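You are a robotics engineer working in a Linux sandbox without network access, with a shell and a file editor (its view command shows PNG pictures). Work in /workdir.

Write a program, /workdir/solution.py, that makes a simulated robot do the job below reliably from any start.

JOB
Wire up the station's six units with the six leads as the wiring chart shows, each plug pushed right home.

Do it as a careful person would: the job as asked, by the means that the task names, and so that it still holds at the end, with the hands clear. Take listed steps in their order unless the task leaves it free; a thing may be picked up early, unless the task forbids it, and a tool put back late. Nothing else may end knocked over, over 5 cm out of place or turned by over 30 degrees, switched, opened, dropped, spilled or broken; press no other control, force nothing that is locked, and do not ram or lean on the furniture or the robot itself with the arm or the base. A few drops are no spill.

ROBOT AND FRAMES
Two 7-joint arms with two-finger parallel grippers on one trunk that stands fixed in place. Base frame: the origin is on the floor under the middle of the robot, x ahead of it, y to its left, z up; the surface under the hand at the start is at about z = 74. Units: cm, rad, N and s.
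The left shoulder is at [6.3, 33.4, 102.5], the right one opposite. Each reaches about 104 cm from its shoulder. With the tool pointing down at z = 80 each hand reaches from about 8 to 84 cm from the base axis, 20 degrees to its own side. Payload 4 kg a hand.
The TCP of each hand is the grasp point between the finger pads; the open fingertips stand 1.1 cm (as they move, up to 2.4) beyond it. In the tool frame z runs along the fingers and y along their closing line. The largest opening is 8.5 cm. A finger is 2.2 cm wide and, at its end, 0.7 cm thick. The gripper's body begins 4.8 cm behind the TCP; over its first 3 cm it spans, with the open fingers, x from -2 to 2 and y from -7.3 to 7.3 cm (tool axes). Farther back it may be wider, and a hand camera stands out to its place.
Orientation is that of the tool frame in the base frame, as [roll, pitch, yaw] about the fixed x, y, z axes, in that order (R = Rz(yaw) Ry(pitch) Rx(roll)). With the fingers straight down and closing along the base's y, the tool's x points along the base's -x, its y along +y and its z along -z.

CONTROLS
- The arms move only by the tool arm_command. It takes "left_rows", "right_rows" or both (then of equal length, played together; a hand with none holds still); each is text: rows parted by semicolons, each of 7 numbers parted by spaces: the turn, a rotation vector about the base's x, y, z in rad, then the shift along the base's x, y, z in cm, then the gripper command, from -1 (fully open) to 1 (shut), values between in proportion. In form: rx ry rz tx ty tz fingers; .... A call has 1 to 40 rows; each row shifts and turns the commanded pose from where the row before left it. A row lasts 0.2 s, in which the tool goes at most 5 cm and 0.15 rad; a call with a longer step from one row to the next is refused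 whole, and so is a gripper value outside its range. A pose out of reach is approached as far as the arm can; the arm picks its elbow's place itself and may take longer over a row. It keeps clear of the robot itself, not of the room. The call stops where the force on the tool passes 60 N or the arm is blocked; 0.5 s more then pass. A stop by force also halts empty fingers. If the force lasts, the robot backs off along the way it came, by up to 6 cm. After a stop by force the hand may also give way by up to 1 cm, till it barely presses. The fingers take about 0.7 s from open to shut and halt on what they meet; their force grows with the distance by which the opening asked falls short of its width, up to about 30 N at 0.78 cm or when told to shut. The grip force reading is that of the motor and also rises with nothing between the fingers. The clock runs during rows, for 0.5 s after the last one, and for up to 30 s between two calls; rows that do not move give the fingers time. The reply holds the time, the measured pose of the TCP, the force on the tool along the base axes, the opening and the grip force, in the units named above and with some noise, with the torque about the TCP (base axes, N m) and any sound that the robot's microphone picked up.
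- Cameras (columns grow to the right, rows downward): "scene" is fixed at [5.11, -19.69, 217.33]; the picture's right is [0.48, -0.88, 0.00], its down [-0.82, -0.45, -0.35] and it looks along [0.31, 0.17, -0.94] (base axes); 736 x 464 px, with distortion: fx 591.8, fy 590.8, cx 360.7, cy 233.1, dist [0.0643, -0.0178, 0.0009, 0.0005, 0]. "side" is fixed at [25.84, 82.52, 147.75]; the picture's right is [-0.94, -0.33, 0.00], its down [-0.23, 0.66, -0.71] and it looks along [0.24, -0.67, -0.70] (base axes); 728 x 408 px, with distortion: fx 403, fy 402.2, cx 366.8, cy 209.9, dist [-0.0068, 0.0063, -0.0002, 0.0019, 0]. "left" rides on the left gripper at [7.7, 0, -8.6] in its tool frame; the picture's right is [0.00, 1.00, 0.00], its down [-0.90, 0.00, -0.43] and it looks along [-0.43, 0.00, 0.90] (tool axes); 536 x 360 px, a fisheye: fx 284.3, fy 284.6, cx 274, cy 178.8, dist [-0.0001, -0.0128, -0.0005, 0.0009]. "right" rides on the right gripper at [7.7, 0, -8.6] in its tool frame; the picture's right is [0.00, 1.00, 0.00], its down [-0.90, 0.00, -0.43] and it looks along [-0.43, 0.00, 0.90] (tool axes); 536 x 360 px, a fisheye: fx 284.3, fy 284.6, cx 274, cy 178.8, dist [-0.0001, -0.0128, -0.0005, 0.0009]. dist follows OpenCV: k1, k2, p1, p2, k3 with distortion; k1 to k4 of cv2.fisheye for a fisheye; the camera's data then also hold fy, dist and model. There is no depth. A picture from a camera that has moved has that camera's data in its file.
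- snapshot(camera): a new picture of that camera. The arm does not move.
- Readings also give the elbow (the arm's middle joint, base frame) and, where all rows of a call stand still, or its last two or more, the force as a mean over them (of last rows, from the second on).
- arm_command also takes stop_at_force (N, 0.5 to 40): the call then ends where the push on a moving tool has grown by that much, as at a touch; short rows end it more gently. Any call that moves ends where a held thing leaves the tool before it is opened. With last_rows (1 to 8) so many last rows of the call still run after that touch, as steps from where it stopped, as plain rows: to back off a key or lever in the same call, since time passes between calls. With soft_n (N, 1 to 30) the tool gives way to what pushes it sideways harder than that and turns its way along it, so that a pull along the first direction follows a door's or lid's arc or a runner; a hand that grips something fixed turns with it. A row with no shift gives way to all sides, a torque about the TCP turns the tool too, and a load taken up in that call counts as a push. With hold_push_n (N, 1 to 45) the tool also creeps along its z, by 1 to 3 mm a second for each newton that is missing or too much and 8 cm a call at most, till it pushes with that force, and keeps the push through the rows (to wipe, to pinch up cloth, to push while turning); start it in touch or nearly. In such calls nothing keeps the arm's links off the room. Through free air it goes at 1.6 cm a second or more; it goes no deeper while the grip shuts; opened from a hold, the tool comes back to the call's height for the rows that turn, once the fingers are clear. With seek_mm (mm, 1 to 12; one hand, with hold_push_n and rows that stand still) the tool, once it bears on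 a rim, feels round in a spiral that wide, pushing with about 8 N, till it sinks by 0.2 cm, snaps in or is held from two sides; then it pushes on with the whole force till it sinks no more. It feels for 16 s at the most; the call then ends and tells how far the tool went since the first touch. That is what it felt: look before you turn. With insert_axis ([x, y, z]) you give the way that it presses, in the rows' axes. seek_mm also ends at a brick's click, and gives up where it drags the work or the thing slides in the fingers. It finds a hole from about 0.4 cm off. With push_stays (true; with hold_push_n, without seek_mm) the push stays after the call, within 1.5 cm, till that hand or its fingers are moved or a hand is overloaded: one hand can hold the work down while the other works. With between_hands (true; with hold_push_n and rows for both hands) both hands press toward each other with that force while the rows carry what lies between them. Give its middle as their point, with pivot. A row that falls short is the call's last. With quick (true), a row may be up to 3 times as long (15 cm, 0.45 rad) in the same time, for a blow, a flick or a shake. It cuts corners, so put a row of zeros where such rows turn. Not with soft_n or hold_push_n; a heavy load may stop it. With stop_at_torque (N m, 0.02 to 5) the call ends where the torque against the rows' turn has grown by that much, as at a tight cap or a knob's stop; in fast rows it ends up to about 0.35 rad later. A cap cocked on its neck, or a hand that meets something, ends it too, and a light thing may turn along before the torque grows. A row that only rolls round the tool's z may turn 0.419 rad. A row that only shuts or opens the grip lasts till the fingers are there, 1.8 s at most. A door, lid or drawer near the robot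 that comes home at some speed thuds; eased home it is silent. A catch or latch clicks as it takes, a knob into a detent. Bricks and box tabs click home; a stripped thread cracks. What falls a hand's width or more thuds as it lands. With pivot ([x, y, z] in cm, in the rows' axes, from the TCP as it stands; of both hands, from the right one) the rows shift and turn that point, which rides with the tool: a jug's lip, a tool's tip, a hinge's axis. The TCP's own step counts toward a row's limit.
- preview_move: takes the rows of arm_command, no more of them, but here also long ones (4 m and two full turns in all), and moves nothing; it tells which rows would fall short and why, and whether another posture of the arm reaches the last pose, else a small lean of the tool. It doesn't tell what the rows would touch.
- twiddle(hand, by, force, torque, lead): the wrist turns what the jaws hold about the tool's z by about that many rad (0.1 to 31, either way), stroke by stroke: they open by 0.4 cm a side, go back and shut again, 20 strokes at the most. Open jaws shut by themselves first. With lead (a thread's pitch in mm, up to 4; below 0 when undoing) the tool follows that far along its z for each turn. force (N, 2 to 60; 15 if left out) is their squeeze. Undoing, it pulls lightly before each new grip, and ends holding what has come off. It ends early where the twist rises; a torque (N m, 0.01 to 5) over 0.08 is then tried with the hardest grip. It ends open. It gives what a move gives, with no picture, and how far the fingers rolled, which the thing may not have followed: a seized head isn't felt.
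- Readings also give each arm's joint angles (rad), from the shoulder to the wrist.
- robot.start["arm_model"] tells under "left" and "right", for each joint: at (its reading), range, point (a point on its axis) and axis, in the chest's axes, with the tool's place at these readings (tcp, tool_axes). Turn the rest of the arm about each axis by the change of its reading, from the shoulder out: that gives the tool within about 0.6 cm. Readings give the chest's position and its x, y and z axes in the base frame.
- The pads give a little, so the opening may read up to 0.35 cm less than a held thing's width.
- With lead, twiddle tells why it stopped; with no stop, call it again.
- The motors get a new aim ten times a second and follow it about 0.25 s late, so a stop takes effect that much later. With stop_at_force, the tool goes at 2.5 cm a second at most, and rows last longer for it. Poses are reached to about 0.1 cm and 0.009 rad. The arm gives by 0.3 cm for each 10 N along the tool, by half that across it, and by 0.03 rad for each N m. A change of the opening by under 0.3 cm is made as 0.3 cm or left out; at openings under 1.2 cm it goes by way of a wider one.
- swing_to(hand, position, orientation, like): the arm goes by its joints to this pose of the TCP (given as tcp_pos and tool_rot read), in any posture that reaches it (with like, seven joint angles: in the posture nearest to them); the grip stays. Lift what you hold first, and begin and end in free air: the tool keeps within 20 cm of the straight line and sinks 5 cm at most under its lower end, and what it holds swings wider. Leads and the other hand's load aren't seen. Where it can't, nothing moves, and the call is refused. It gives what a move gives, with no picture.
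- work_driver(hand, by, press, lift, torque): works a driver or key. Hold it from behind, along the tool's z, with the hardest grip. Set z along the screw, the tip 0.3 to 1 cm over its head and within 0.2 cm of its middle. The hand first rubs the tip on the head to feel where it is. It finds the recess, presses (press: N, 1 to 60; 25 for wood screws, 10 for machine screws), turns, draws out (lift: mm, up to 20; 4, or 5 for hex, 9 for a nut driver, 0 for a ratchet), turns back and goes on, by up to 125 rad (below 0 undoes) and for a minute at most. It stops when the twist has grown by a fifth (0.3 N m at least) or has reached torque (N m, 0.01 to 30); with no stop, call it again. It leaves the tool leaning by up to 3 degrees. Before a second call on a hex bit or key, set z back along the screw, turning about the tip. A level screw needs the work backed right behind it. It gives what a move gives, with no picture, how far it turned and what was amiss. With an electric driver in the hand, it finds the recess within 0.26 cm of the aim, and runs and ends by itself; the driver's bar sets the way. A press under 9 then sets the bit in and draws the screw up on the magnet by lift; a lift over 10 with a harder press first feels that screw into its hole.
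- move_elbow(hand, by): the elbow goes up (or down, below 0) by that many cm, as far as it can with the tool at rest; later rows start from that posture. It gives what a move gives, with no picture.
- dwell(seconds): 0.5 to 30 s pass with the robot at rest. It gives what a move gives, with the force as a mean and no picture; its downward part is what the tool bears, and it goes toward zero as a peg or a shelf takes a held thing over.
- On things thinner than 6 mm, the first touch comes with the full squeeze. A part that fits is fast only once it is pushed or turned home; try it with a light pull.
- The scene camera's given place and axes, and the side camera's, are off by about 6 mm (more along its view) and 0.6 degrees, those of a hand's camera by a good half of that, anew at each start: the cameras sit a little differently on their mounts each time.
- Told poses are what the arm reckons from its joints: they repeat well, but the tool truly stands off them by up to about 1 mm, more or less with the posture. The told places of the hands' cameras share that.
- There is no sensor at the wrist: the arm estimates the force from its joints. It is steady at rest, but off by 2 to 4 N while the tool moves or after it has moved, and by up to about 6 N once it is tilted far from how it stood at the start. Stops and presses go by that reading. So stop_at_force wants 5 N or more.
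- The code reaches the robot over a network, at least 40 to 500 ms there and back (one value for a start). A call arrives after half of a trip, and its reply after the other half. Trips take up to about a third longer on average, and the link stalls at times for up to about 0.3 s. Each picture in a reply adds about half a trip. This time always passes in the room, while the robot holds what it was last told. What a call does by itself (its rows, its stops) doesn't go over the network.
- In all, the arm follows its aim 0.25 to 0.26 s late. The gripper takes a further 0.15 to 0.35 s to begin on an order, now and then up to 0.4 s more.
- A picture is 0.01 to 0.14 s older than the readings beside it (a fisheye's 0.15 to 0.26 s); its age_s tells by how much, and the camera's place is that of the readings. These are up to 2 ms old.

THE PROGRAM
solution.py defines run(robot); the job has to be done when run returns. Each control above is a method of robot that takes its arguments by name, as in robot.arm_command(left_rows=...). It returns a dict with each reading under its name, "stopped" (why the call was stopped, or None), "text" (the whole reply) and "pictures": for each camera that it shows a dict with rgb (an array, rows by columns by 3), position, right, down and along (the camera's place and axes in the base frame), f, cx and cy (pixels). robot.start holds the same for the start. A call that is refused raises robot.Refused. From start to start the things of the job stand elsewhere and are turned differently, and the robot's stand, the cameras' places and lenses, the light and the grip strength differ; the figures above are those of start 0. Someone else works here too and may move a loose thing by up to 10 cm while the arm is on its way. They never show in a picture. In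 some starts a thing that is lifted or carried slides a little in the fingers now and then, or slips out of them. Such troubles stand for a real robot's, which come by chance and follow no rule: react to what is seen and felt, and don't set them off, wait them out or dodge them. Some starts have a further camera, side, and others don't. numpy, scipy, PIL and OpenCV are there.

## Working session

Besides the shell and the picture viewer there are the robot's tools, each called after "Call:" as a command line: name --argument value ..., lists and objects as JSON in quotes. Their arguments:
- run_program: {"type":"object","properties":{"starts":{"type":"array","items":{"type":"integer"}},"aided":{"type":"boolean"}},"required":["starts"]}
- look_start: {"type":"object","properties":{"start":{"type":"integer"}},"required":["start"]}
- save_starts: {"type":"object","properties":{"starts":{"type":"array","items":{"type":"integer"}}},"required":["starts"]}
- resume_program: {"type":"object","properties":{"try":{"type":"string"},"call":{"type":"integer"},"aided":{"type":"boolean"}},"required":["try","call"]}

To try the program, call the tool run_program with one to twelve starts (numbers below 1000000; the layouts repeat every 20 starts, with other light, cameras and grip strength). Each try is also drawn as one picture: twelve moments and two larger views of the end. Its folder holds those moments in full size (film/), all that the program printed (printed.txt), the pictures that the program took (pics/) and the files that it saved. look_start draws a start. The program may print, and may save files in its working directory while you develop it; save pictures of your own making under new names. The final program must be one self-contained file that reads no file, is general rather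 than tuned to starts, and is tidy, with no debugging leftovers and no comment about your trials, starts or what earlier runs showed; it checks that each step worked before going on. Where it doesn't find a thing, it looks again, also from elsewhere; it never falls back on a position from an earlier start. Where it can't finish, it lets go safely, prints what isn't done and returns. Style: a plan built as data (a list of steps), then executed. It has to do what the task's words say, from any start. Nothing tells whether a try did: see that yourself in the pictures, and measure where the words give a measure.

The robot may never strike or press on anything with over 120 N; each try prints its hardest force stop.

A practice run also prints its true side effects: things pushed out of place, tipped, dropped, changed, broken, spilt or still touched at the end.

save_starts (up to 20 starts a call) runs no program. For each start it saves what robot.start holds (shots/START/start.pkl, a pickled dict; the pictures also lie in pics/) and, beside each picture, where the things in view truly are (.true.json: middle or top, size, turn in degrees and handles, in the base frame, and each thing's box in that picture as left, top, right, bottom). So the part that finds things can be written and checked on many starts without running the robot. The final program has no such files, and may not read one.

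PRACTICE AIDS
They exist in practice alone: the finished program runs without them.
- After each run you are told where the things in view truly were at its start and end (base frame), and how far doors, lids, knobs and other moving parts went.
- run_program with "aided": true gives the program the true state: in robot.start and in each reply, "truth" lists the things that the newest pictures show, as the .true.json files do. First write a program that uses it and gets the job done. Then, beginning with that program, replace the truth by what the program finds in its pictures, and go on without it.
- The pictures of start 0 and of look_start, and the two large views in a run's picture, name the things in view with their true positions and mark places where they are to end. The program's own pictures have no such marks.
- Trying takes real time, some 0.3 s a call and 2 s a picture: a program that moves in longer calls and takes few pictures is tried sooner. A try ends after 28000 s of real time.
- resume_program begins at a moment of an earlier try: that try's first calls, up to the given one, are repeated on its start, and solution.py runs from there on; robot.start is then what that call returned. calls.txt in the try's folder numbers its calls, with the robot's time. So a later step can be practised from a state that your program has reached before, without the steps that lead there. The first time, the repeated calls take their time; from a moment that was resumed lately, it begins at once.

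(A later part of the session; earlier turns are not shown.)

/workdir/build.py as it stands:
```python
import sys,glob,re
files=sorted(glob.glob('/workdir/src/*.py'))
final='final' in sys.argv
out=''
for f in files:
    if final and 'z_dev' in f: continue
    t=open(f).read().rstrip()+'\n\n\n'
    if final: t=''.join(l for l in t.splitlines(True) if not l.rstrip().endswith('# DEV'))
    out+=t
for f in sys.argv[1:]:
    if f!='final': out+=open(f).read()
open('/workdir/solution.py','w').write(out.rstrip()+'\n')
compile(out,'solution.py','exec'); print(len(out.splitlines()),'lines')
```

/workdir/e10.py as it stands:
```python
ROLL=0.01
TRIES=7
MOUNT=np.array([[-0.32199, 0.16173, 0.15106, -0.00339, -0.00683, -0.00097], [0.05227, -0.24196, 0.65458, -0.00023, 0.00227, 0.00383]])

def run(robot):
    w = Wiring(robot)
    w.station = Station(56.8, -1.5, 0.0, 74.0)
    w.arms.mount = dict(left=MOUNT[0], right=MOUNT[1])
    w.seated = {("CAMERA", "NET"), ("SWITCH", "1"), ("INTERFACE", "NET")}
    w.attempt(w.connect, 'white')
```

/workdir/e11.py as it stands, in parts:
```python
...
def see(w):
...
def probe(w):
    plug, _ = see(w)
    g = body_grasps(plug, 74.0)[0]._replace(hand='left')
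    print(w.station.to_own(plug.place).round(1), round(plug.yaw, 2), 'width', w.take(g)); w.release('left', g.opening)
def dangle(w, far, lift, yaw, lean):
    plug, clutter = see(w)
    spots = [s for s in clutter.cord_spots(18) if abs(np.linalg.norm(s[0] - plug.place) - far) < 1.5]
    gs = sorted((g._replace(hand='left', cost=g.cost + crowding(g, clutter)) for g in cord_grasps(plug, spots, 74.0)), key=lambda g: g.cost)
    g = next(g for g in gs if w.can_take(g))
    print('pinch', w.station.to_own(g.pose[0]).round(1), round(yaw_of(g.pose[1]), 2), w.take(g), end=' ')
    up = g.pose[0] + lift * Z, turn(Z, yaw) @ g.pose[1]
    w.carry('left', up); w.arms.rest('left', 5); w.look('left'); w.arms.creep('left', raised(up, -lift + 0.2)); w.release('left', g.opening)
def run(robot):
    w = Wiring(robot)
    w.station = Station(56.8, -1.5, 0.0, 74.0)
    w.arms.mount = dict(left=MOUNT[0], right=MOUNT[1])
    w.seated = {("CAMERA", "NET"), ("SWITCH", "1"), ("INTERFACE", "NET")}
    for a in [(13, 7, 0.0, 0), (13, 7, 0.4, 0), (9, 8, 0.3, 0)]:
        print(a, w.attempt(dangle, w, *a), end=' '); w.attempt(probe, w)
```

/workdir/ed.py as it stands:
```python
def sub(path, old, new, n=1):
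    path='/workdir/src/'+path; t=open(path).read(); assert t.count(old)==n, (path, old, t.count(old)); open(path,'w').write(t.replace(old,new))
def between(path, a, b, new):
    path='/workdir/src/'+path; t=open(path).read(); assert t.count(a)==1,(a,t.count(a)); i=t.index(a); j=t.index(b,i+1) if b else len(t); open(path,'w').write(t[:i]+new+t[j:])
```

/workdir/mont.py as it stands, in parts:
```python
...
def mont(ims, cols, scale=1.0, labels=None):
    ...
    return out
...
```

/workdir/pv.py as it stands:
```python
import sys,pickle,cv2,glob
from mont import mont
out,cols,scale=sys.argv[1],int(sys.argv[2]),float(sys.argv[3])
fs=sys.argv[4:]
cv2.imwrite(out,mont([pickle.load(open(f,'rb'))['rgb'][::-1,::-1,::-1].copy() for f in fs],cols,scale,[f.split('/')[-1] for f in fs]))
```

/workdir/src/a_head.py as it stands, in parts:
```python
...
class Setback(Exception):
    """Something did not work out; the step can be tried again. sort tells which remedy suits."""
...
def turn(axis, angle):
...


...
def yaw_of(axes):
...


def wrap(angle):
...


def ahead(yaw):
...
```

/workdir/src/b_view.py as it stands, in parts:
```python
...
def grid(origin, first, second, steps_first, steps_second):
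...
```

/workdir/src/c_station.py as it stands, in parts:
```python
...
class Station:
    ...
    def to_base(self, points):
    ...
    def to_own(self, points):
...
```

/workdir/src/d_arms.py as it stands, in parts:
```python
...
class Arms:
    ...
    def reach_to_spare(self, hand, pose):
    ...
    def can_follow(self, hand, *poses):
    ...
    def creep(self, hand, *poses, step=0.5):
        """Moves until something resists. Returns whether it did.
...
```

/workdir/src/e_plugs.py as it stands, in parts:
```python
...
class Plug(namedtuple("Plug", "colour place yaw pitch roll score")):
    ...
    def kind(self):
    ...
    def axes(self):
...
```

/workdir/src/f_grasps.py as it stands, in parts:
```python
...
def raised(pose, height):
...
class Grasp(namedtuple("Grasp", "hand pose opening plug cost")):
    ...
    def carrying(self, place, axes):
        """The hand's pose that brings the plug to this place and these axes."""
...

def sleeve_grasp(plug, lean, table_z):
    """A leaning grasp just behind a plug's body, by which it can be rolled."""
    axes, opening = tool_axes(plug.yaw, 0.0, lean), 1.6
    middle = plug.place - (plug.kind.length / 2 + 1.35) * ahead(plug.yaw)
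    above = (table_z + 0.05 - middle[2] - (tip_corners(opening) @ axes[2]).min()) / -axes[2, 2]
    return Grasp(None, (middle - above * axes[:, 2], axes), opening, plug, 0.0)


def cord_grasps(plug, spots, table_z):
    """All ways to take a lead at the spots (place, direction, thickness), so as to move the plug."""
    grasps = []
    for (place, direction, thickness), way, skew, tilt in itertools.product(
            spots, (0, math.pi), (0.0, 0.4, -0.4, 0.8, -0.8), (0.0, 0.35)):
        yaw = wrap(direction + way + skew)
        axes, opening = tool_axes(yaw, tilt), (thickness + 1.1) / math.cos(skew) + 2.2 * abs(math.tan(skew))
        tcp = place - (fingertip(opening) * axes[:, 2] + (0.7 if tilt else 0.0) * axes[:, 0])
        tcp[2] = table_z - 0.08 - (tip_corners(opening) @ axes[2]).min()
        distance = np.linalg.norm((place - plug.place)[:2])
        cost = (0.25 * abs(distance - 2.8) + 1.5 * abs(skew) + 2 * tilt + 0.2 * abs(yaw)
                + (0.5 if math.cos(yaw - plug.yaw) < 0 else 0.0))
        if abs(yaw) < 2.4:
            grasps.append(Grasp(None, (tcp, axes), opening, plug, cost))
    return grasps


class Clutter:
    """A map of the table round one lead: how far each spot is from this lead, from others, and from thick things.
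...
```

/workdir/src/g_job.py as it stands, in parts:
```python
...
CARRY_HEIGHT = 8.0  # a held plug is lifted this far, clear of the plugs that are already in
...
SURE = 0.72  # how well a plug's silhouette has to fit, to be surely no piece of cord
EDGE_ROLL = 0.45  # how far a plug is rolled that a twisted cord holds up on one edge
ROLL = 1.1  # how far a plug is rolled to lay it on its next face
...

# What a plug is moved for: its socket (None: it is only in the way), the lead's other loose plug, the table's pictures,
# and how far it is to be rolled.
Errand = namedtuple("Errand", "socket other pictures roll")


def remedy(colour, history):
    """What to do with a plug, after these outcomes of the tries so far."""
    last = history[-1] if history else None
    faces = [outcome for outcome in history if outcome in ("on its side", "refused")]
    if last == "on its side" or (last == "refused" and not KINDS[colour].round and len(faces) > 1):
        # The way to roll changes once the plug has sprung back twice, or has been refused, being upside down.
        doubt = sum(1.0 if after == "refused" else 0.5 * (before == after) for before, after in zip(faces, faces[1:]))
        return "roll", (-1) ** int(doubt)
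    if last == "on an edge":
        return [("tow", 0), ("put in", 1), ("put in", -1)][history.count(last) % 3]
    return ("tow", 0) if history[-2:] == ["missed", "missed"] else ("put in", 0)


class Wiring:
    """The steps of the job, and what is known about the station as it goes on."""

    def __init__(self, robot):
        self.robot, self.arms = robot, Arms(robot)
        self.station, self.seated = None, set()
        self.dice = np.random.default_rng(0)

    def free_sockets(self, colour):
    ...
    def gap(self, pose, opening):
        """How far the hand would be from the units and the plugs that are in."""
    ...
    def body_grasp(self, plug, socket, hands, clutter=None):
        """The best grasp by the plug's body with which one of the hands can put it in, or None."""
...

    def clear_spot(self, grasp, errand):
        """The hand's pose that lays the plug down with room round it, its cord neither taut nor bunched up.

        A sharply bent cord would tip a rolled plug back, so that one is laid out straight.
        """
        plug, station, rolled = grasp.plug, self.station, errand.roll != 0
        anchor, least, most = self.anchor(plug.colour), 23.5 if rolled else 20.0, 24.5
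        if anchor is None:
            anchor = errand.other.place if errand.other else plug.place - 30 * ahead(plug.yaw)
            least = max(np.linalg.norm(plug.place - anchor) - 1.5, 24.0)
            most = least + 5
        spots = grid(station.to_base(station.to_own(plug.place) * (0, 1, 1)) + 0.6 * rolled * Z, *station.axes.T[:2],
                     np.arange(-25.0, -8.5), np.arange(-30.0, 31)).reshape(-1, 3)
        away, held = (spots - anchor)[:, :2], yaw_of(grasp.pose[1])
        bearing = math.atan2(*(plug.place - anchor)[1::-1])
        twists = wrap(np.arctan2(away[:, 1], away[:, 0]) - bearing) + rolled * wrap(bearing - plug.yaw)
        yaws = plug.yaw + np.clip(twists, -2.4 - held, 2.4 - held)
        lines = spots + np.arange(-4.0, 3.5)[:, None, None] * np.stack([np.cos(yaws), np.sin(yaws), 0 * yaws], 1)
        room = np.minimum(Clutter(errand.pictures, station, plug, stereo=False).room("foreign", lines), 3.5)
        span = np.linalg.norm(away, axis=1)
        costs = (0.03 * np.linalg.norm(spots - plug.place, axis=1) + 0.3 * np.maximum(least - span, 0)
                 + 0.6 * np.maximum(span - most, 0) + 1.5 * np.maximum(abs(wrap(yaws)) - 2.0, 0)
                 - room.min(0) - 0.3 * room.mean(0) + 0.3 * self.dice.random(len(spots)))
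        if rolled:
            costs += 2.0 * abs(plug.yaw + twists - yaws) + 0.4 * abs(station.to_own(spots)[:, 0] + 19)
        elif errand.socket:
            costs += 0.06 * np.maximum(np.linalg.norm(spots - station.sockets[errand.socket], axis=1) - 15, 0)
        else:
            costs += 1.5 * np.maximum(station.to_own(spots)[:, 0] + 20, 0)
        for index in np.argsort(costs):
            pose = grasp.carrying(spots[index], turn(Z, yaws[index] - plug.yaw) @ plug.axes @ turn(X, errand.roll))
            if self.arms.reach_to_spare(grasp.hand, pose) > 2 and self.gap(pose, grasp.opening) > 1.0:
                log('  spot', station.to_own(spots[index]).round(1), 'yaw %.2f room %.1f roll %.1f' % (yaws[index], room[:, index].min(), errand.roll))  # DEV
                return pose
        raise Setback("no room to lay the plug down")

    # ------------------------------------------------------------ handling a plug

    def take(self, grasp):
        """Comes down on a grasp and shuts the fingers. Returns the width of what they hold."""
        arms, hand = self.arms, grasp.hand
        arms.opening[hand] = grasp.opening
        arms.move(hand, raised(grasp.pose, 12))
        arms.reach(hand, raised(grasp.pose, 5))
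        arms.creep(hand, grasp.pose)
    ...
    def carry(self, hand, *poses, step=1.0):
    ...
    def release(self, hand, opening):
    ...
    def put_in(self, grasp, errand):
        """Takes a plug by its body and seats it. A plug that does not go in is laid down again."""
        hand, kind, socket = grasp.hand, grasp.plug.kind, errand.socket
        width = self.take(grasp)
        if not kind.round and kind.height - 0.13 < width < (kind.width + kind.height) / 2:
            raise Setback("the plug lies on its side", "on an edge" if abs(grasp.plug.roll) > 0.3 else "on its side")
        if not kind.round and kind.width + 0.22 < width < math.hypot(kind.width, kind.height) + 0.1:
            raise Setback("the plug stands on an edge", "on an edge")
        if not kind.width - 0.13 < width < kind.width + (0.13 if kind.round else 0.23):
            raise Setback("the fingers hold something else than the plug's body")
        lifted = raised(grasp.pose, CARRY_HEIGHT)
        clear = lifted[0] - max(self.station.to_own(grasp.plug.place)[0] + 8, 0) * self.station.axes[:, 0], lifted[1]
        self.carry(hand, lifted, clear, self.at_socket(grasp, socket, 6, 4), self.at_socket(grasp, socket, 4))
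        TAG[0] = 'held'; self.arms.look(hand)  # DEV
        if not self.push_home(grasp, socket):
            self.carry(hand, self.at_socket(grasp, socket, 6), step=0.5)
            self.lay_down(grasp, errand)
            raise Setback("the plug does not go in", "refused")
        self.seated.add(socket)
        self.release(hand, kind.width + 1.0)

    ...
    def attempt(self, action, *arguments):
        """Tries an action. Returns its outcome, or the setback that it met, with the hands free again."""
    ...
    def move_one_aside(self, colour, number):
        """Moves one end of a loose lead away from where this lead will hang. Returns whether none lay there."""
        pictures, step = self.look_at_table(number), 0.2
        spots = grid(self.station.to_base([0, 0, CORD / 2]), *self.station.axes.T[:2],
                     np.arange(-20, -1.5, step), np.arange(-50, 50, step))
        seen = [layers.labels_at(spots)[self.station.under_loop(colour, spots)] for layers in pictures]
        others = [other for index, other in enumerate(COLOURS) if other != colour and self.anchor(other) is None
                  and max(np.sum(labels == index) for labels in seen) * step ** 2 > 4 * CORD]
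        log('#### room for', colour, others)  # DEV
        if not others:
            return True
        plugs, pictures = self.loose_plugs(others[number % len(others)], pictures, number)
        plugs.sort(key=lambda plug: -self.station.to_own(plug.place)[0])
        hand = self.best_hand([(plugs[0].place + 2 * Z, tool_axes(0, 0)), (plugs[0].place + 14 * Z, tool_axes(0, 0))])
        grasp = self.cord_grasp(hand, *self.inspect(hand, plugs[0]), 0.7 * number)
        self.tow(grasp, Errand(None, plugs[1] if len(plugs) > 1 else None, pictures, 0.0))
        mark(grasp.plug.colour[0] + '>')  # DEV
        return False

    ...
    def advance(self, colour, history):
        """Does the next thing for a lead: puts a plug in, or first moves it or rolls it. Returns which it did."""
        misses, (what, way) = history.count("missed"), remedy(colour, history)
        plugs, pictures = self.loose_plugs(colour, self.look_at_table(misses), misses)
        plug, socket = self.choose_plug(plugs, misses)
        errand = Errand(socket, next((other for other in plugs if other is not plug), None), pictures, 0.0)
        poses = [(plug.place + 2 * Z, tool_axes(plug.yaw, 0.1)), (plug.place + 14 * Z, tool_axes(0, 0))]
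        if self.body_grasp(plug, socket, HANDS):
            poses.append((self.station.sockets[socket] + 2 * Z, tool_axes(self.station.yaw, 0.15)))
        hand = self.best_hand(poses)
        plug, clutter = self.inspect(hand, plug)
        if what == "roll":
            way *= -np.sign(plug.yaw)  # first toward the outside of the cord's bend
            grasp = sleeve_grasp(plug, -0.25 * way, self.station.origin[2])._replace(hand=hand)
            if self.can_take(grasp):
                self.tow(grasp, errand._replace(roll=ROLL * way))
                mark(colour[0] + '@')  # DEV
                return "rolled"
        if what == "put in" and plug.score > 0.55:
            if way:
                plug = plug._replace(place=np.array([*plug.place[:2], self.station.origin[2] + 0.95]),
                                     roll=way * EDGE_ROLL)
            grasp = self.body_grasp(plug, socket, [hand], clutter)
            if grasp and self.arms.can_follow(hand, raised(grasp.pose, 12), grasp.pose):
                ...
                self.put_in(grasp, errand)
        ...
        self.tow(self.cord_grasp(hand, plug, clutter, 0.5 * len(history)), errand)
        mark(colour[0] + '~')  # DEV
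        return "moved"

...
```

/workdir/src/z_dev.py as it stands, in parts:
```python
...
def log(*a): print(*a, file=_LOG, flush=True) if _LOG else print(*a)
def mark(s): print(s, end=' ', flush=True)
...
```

Call:
resume_program --try "010_start22" --call 265 --aided true

```text
start 22: the program ran to its end; ended at 583 s after 108 calls; force stops 0; side effects: none; picture: runs/017_start22/film.png
truly, at the start (base frame, cm): yellow lead middle [45.4, 15.8, 74.4]; yellow plug middle [45.2, 31.5, 74.8], turned -5.0 degrees; yellow plug middle [46.4, 0.0, 74.7], turned -177.0 degrees; white lead middle [42.0, 23.8, 74.4]; white plug middle [41.1, 39.9, 74.7], turned 5.0 degrees; white plug middle [43.6, 7.7, 74.7], turned -173.0 degrees; red lead middle [33.7, 18.5, 74.2]; red plug middle [35.0, 34.3, 74.6], turned -4.0 degrees; red plug middle [32.8, 2.4, 74.6], turned 176.0 degrees; green lead middle [47.9, -19.1, 74.2]; green plug middle [51.7, -3.6, 74.5], turned -14.0 degrees; green plug middle [44.0, -34.6, 74.5], turned 166.0 degrees; orange lead middle [37.1, -17.8, 74.2]; orange plug middle [39.6, -2.0, 74.6], turned -9.0 degrees; orange plug middle [34.6, -33.6, 74.6], turned 171.0 degrees; black lead middle [39.5, -30.0, 74.3]
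truly, at the end (base frame, cm): yellow lead middle [47.4, 34.3, 76.1]; yellow plug middle [55.5, 36.6, 78.0], turned -91.0 degrees; yellow plug middle [55.5, 26.5, 78.1], turned -90.0 degrees; white lead middle [42.3, 13.5, 76.8]; white plug middle [37.4, 26.2, 74.7], turned 150.0 degrees; white plug middle [55.5, 9.3, 78.0], turned -90.0 degrees; red lead middle [35.0, 18.5, 74.2]; red plug middle [33.9, 34.3, 74.6], turned 16.0 degrees; red plug middle [32.8, 2.5, 74.6], turned 168.0 degrees; green lead middle [47.9, -19.1, 74.2]; green plug middle [51.7, -3.6, 74.5], turned -14.0 degrees; green plug middle [44.0, -34.6, 74.5], turned 166.0 degrees; orange lead middle [37.1, -17.8, 74.2]; orange plug middle [39.6, -2.0, 74.6], turned -9.0 degrees; orange plug middle [34.6, -33.6, 74.6], turned 171.0 degrees; black lead middle [39.5, -30.0, 74.3]
pinch [-16.9  15.6   2.4] 1.83 0.22 (13, 7, 0.0, 0) None [-14.2  27.7   0.7] 1.14 width 1.41
pinch [-17.1  16.4   2.4] 1.42 0.33 (13, 7, 0.4, 0) None [-17.   27.7   0.7] 1.37 width 1.41
pinch [-17.9  19.9   2.4] 1.57 0.22 (9, 8, 0.3, 0) None [-19.1  27.7   0.7] 1.61 width 1.41
```

```bash
cd /workdir && cat > fm.py <<'EOF'
import cv2,glob,sys
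from mont import mont
fs=sorted(glob.glob('runs/%s/film/*'%sys.argv[1]))[:12]
ims=[cv2.imread(f) for f in fs]; h,w=ims[0].shape[:2]
cv2.imwrite('v.png',mont([i[int(h*.35):,int(w*.25):int(w*.8)] for i in ims],4,330/(w*.55),[f[-11:] for f in fs]))
EOF
python3 pv.py v.png 4 0.7 $(ls runs/017_start22/p*_left_over.pkl runs/017_start22/p*_left_shut.pkl | sort | head -16)
```

```text
(no output)
```

View /workdir/v.png

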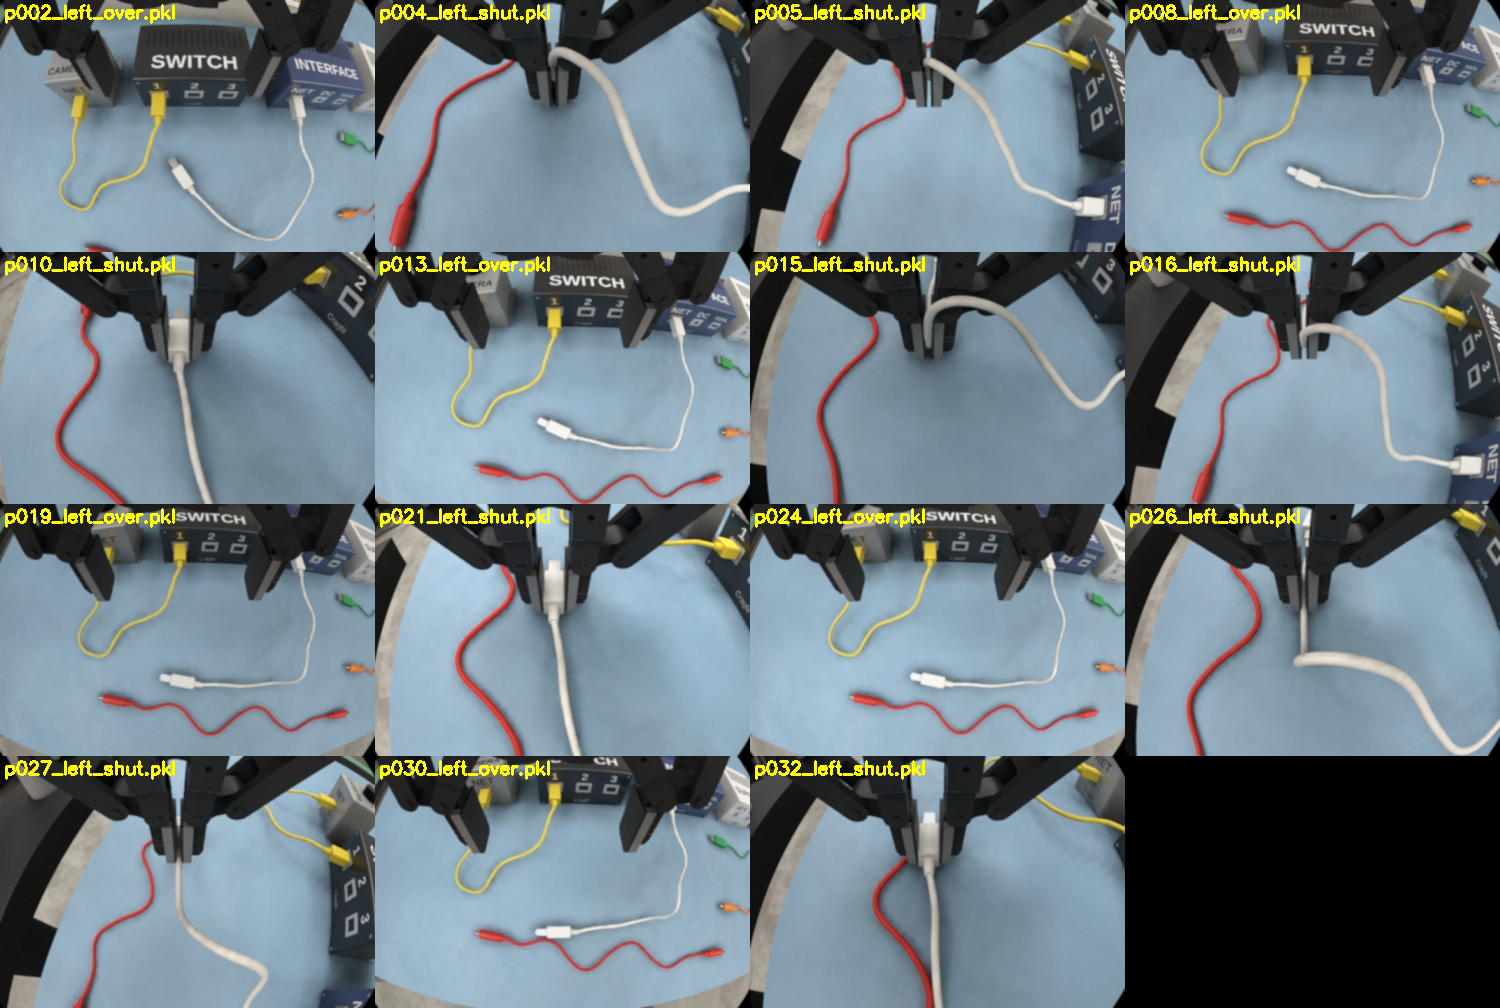

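```bash
cd /workdir && python3 - <<'EOF'
t=open('/workdir/e11.py').read()
t=t[:t.index('def dangle')]+'''def stretch(w, x, y, yaw, roll, h):
    plug, clutter = see(w)
    g = sleeve_grasp(plug, -0.25 * np.sign(roll), 74.0)._replace(hand='left')
    w.take(g)
    pose = g.carrying(w.station.to_base([x, y, 0.75 + h]), turn(Z, yaw - plug.yaw) @ plug.axes @ turn(X, roll))
    w.carry('left', raised(g.pose, 4), raised(pose, 3)); w.arms.creep('left', pose); print((w.arms.pose('left')[0] - pose[0]).round(1), w.arms.reply['left_ft_force'], end=' '); w.release('left', g.opening)
'''+t[t.index('def run'):t.index('    for a in')]+'''    for a in [(-16, 36, 1.75, 0.0, 0.6), (-16, 37, 1.75, -0.6, 0.6), (-16, 37, 1.75, -0.9, 0.6)]:
        print(a, w.attempt(stretch, w, *a), end=' '); w.attempt(probe, w)
        if w.arms.reply and LAST[0] > 1.45: break
LAST=[0]
'''
t=t.replace("'width', w.take(g))","'width', (LAST.__setitem__(0, w.take(g)), LAST[0])[1])")
open('/workdir/e11.py','w').write(t)
EOF
python3 build.py e11.py
```

```text
1490 lines
```

Call:
resume_program --try "010_start22" --call 265 --aided true

```text
start 22: the program ran to its end; ended at 475 s after 34 calls; force stops 0; side effects: none; picture: runs/018_start22/film.png
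truly, at the start (base frame, cm): yellow lead middle [45.4, 15.8, 74.4]; yellow plug middle [45.2, 31.5, 74.8], turned -5.0 degrees; yellow plug middle [46.4, 0.0, 74.7], turned -177.0 degrees; white lead middle [42.0, 23.8, 74.4]; white plug middle [41.1, 39.9, 74.7], turned 5.0 degrees; white plug middle [43.6, 7.7, 74.7], turned -173.0 degrees; red lead middle [33.7, 18.5, 74.2]; red plug middle [35.0, 34.3, 74.6], turned -4.0 degrees; red plug middle [32.8, 2.4, 74.6], turned 176.0 degrees; green lead middle [47.9, -19.1, 74.2]; green plug middle [51.7, -3.6, 74.5], turned -14.0 degrees; green plug middle [44.0, -34.6, 74.5], turned 166.0 degrees; orange lead middle [37.1, -17.8, 74.2]; orange plug middle [39.6, -2.0, 74.6], turned -9.0 degrees; orange plug middle [34.6, -33.6, 74.6], turned 171.0 degrees; black lead middle [39.5, -30.0, 74.3]
truly, at the end (base frame, cm): yellow lead middle [47.4, 34.3, 76.1]; yellow plug middle [55.5, 36.6, 78.0], turned -91.0 degrees; yellow plug middle [55.5, 26.5, 78.1], turned -90.0 degrees; white lead middle [45.1, 18.4, 75.8]; white plug middle [41.5, 33.8, 74.7], turned 8.0 degrees; white plug middle [55.5, 9.3, 78.0], turned -90.0 degrees; red lead middle [34.5, 18.6, 74.2]; red plug middle [37.0, 34.5, 74.6], turned -6.0 degrees; red plug middle [32.8, 2.4, 74.6], turned 176.0 degrees; green lead middle [47.9, -19.1, 74.2]; green plug middle [51.7, -3.6, 74.5], turned -14.0 degrees; green plug middle [44.0, -34.6, 74.5], turned 166.0 degrees; orange lead middle [37.1, -17.8, 74.2]; orange plug middle [39.6, -2.0, 74.6], turned -9.0 degrees; orange plug middle [34.6, -33.6, 74.6], turned 171.0 degrees; black lead middle [39.5, -30.0, 74.3]
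[-0.  -0.   0.1] [0.5, -0.5, 1.4] (-16, 36, 1.75, 0.0, 0.6) None [-15.2  35.2   0.7] 1.71 width 1.48
```

```bash
cd /workdir && cat > p1.py <<'EOF'
from ed import *
between('g_job.py','# What a plug is moved for','class Wiring','''# What a plug is moved for: its socket (None: it is only in the way), the lead's other loose plug, the table's pictures,
# and whether the cord is to be stretched out.
Errand = namedtuple("Errand", "socket other pictures stretch")


def remedy(history):
    """What to do with a plug, after these outcomes of the tries so far.

    A bunched-up cord twists and tips its plug over; stretched out, it turns the plug back.
    """
    if history[-1:] == ["tipped"] or history[-2:] == ["refused", "refused"]:
        return "stretch"
    return "tow" if history[-2:] == ["missed", "missed"] else "put in"


''')
between('g_job.py','EDGE_ROLL =','TRIES =','')
between('g_job.py','    def clear_spot(self','    # ------------------------------------------------------------ handling','''    def clear_spot(self, grasp, errand):
        """The hand's pose that lays the plug down with room round it, its cord neither taut nor bunched up."""
        plug, station, anchor = grasp.plug, self.station, self.anchor(grasp.plug.colour)
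        least, most = (26.0, 27.0) if errand.stretch else (20.0, 25.0)
        if anchor is None:
            anchor = errand.other.place if errand.other else plug.place - 30 * ahead(plug.yaw)
            least = 33.0 if errand.stretch else max(np.linalg.norm(plug.place - anchor) - 1.5, 24.0)
            most = least + 5
        _, y, z = station.to_own(plug.place)
        spots = grid(station.to_base([0, 0, z]), *station.axes.T[:2], np.arange(-25.0, -8.5),
                     np.arange(max(y - 30, -56), min(y + 30, 56))).reshape(-1, 3)
        away, held = (spots - anchor)[:, :2], yaw_of(grasp.pose[1])
        bearing = math.atan2(*(plug.place - anchor)[1::-1])
        twists = wrap(np.arctan2(away[:, 1], away[:, 0]) - bearing) + errand.stretch * wrap(bearing - plug.yaw)
        yaws = plug.yaw + np.clip(twists, -2.4 - held, 2.4 - held)
        lines = spots + np.arange(-4.0, 3.5)[:, None, None] * np.stack([np.cos(yaws), np.sin(yaws), 0 * yaws], 1)
        room = np.minimum(Clutter(errand.pictures, station, plug, stereo=False).room("foreign", lines), 3.5)
        span = np.linalg.norm(away, axis=1)
        costs = (0.03 * np.linalg.norm(spots - plug.place, axis=1) + 0.3 * np.maximum(least - span, 0)
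                 + 0.6 * np.maximum(span - most, 0) + 1.5 * np.maximum(abs(wrap(yaws)) - 2.0, 0)
                 - room.min(0) - 0.3 * room.mean(0) + 0.3 * self.dice.random(len(spots)))
        if errand.stretch:
            costs += 2.0 * (abs(plug.yaw + twists - yaws) + abs(span - np.clip(span, least, most)))
        elif errand.socket:
            costs += 0.06 * np.maximum(np.linalg.norm(spots - station.sockets[errand.socket], axis=1) - 15, 0)
        else:
            costs += 1.5 * np.maximum(station.to_own(spots)[:, 0] + 20, 0)
        for index in np.argsort(costs):
            pose = grasp.carrying(spots[index], turn(Z, yaws[index] - plug.yaw) @ plug.axes)
            if (self.arms.reach_to_spare(grasp.hand, pose) > 2 and self.gap(pose, grasp.opening) > 1.0
                    and self.arms.can_follow(grasp.hand, raised(pose, CARRY_HEIGHT), pose)):
                log('  spot', station.to_own(spots[index]).round(1), 'yaw %.2f room %.1f span %.1f' % (yaws[index], room[:, index].min(), span[index]))  # DEV
                return pose
        raise Setback("no room to lay the plug down")

''')
between('g_job.py','        if not kind.round and kind.height - 0.13','        if not kind.width - 0.13','''        on_its_side = kind.height - 0.13 < width < (kind.width + kind.height) / 2
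        on_an_edge = kind.width + 0.22 < width < math.hypot(kind.width, kind.height) + 0.1
        if not kind.round and (on_its_side or on_an_edge):
            raise Setback("the plug does not lie flat", "tipped")
''')
sub('g_job.py','else None, pictures, 0.0))','else None, pictures, False))')
sub('g_job.py','None), pictures, 0.0)','None), pictures, what == "stretch")')
sub('g_job.py','misses, (what, way) = history.count("missed"), remedy(colour, history)','misses, what = history.count("missed"), remedy(history)')
sub('g_job.py','puts a plug in, or first moves it or rolls it.','puts a plug in, or first moves it.')
between('g_job.py','        if what == "roll":','            grasp = self.body_grasp(plug, socket, [hand]','''        if what == "put in" and plug.score > 0.55:
''')
sub('g_job.py',"mark(colour[0] + '~')","mark(colour[0] + '~@'[errand.stretch])")
between('f_grasps.py','def sleeve_grasp','def cord_grasps','')
EOF
python3 p1.py; sed -i '/^ROLL=/d;/^TRIES=/d' e10.py; python3 build.py e10.py; grep -n "def advance" -A26 src/g_job.py
```

```text
1451 lines
507:    def advance(self, colour, history):
508-        """Does the next thing for a lead: puts a plug in, or first moves it. Returns which it did."""
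509-        misses, what = history.count("missed"), remedy(history)
510-        plugs, pictures = self.loose_plugs(colour, self.look_at_table(misses), misses)
511-        plug, socket = self.choose_plug(plugs, misses)
512-        errand = Errand(socket, next((other for other in plugs if other is not plug), None), pictures, what == "stretch")
513-        poses = [(plug.place + 2 * Z, tool_axes(plug.yaw, 0.1)), (plug.place + 14 * Z, tool_axes(0, 0))]
514-        if self.body_grasp(plug, socket, HANDS):
515-            poses.append((self.station.sockets[socket] + 2 * Z, tool_axes(self.station.yaw, 0.15)))
516-        hand = self.best_hand(poses)
517-        plug, clutter = self.inspect(hand, plug)
518-        if what == "put in" and plug.score > 0.55:
519-            grasp = self.body_grasp(plug, socket, [hand], clutter)
520-            if grasp and self.arms.can_follow(hand, raised(grasp.pose, 12), grasp.pose):
521-                log('  body', hand, socket, 'cost %.2f lean %.1f open %.1f' % (grasp.cost, grasp.plug.roll, grasp.opening))  # DEV
522-                self.put_in(grasp, errand)
523-                self.check(colour, socket)
524-                mark(colour[0] + '+')  # DEV
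525-                return "in" if socket in self.seated else "refused"
526-        self.tow(self.cord_grasp(hand, plug, clutter, 0.5 * len(history)), errand)
527-        mark(colour[0] + '~@'[errand.stretch])  # DEV
528-        return "moved"
529-
530-    def connect(self, colour):
531-        """Puts both plugs of a lead in."""
532-        history, trouble = [], Setback("the plugs cannot be brought to their sockets")
533-        for _ in range(TRIES):
```

Call:
resume_program --try "010_start22" --call 265 --aided true

```text
start 22: the program ran to its end; ended at 582 s after 107 calls; force stops 0; side effects: none; picture: runs/019_start22/film.png
truly, at the start (base frame, cm): yellow lead middle [45.4, 15.8, 74.4]; yellow plug middle [45.2, 31.5, 74.8], turned -5.0 degrees; yellow plug middle [46.4, 0.0, 74.7], turned -177.0 degrees; white lead middle [42.0, 23.8, 74.4]; white plug middle [41.1, 39.9, 74.7], turned 5.0 degrees; white plug middle [43.6, 7.7, 74.7], turned -173.0 degrees; red lead middle [33.7, 18.5, 74.2]; red plug middle [35.0, 34.3, 74.6], turned -4.0 degrees; red plug middle [32.8, 2.4, 74.6], turned 176.0 degrees; green lead middle [47.9, -19.1, 74.2]; green plug middle [51.7, -3.6, 74.5], turned -14.0 degrees; green plug middle [44.0, -34.6, 74.5], turned 166.0 degrees; orange lead middle [37.1, -17.8, 74.2]; orange plug middle [39.6, -2.0, 74.6], turned -9.0 degrees; orange plug middle [34.6, -33.6, 74.6], turned 171.0 degrees; black lead middle [39.5, -30.0, 74.3]
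truly, at the end (base frame, cm): yellow lead middle [47.4, 34.3, 75.9]; yellow plug middle [55.5, 36.6, 78.0], turned -91.0 degrees; yellow plug middle [55.5, 26.6, 78.0], turned -91.0 degrees; white lead middle [47.1, 14.6, 76.6]; white plug middle [55.5, 18.5, 78.0], turned -90.0 degrees; white plug middle [55.5, 9.3, 78.0], turned -90.0 degrees; red lead middle [34.5, 18.6, 74.2]; red plug middle [37.0, 34.5, 74.6], turned -6.0 degrees; red plug middle [32.8, 2.4, 74.6], turned 176.0 degrees; green lead middle [47.9, -19.1, 74.2]; green plug middle [51.7, -3.6, 74.5], turned -14.0 degrees; green plug middle [44.0, -34.6, 74.5], turned 166.0 degrees; orange lead middle [37.1, -17.8, 74.2]; orange plug middle [39.6, -2.0, 74.6], turned -9.0 degrees; orange plug middle [34.6, -33.6, 74.6], turned 171.0 degrees; black lead middle [39.5, -30.0, 74.3]
!(plug does not lie flat) w@ w~ w+
```

```bash
cd /workdir && python3 tr.py runs/019_start22 | cut -c1-130 | grep -v -E "down|SETB|body| fit" | head -30
```

```text
===== runs/019_start22
000 001 ## white [([-9.0, 25.3], 0.56, 0.86)]
004  width 1.41
005 006 ## white [([-9.0, 25.4], 0.56, 0.86)]
 cord left cost 0.78 open 2.8 [-11.6 23.5 2.3] yaw 0.39
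009  width 0.63
 spot [-16. 36.4 0.7] yaw 1.80 room 2.2 span 26.3
010 011 012 ## white [([-14.1, 36.3], 1.66, 0.86)]
 cord left cost 1.13 open 1.7 [-13.4 30.4 2.4] yaw 1.81
     t=498.6 left n=10  F [0.5, 0.7, 2.8] w 1.70 ["row 10: the force "]
015  width 0.22
 spot [-14. 30.1 0.7] yaw 1.71 room 3.5 span 19.7
016 017 018 ## white [([-10.4, 34.3], 1.24, 0.91)]
021  width 1.52
022  seek False [ 0.4 -0.07 0.22]
     t=556.3 left n=14  F [-2.8, -0.4, 1.6] w 1.48 ["row 7: the force "]
 push False [ 0.43 -0.08 0.22]
023      t=557.9 left n=8 d F [0.0, -0.7, -0.6] w 1.48 ["row 4: the force "]
 holds
     t=560.2 left n=15  F [-2.3, -0.9, 4.0] w 1.48 ["row 8: the force "]
024  seated ('SWITCH', '3') 0.95 [-0.36 0.02 0. ] err [0.4 0. 0.1] yaw 0.00 pitch 0.00 tilt 91 size [1.5, 1.4, 5.1]
025  width 1.52
     t=576.6 left n=15  F [-2.4, -1.8, 1.3] w 1.48 ['heard: snap', "row 10: the force "]
 pressed True
026  seated ('SWITCH', '3') 0.95 [0.14 0.02 0. ] err [-0.1 0. 0. ] yaw 0.00 pitch 0.00 tilt 91 size [1.5, 1.4, 5.1]
```

```bash
cd /workdir && cat > p1.py <<'EOF'
from ed import *
between('g_job.py','        for index in np.argsort(costs):','        raise Setback("no room to lay','''        poses = (grasp.carrying(spots[i], turn(Z, yaws[i] - plug.yaw) @ plug.axes) for i in np.argsort(costs))
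        poses = (pose for pose in poses
                 if self.arms.reach_to_spare(grasp.hand, pose) > 2 and self.gap(pose, grasp.opening) > 1.0)
        for pose in itertools.islice(poses, 60):
            if self.arms.can_follow(grasp.hand, raised(pose, CARRY_HEIGHT), pose):
                log('  spot', station.to_own(pose[0]).round(1), 'yaw %.2f span %.1f' % (yaw_of(pose[1]), np.linalg.norm((pose[0] - anchor)[:2])))  # DEV
                return pose
''')
sub('g_job.py','''        errand = Errand(socket, next((other for other in plugs if other is not plug), None), pictures, what == "stretch")
''','''        other = next((other for other in plugs if other is not plug), None)
        errand = Errand(socket, other, pictures, what == "stretch")
''')
EOF
python3 p1.py; cat > e12.py <<'EOF'
_remedy, _cg, FAR = remedy, cord_grasps, [False]
def remedy(history):
    FAR[0] = not history
    return _remedy(history) if history else 'tow'
def cord_grasps(plug, spots, z):
    far = [s for s in spots if 5 < np.linalg.norm(s[0] - plug.place) < 12] if FAR[0] else []
    FAR[0] = False
    if len(far) > 3: spots = sorted(far, key=lambda s: -s[2])[:3]
    return _cg(plug, spots, z)
_plan = make_plan
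def make_plan():
    return [s for s in _plan() if not set(s.arguments) & {'orange', 'black', 'red'} and s.action is not Wiring.check_all]
EOF
python3 build.py e12.py
```

```text
1457 lines
```

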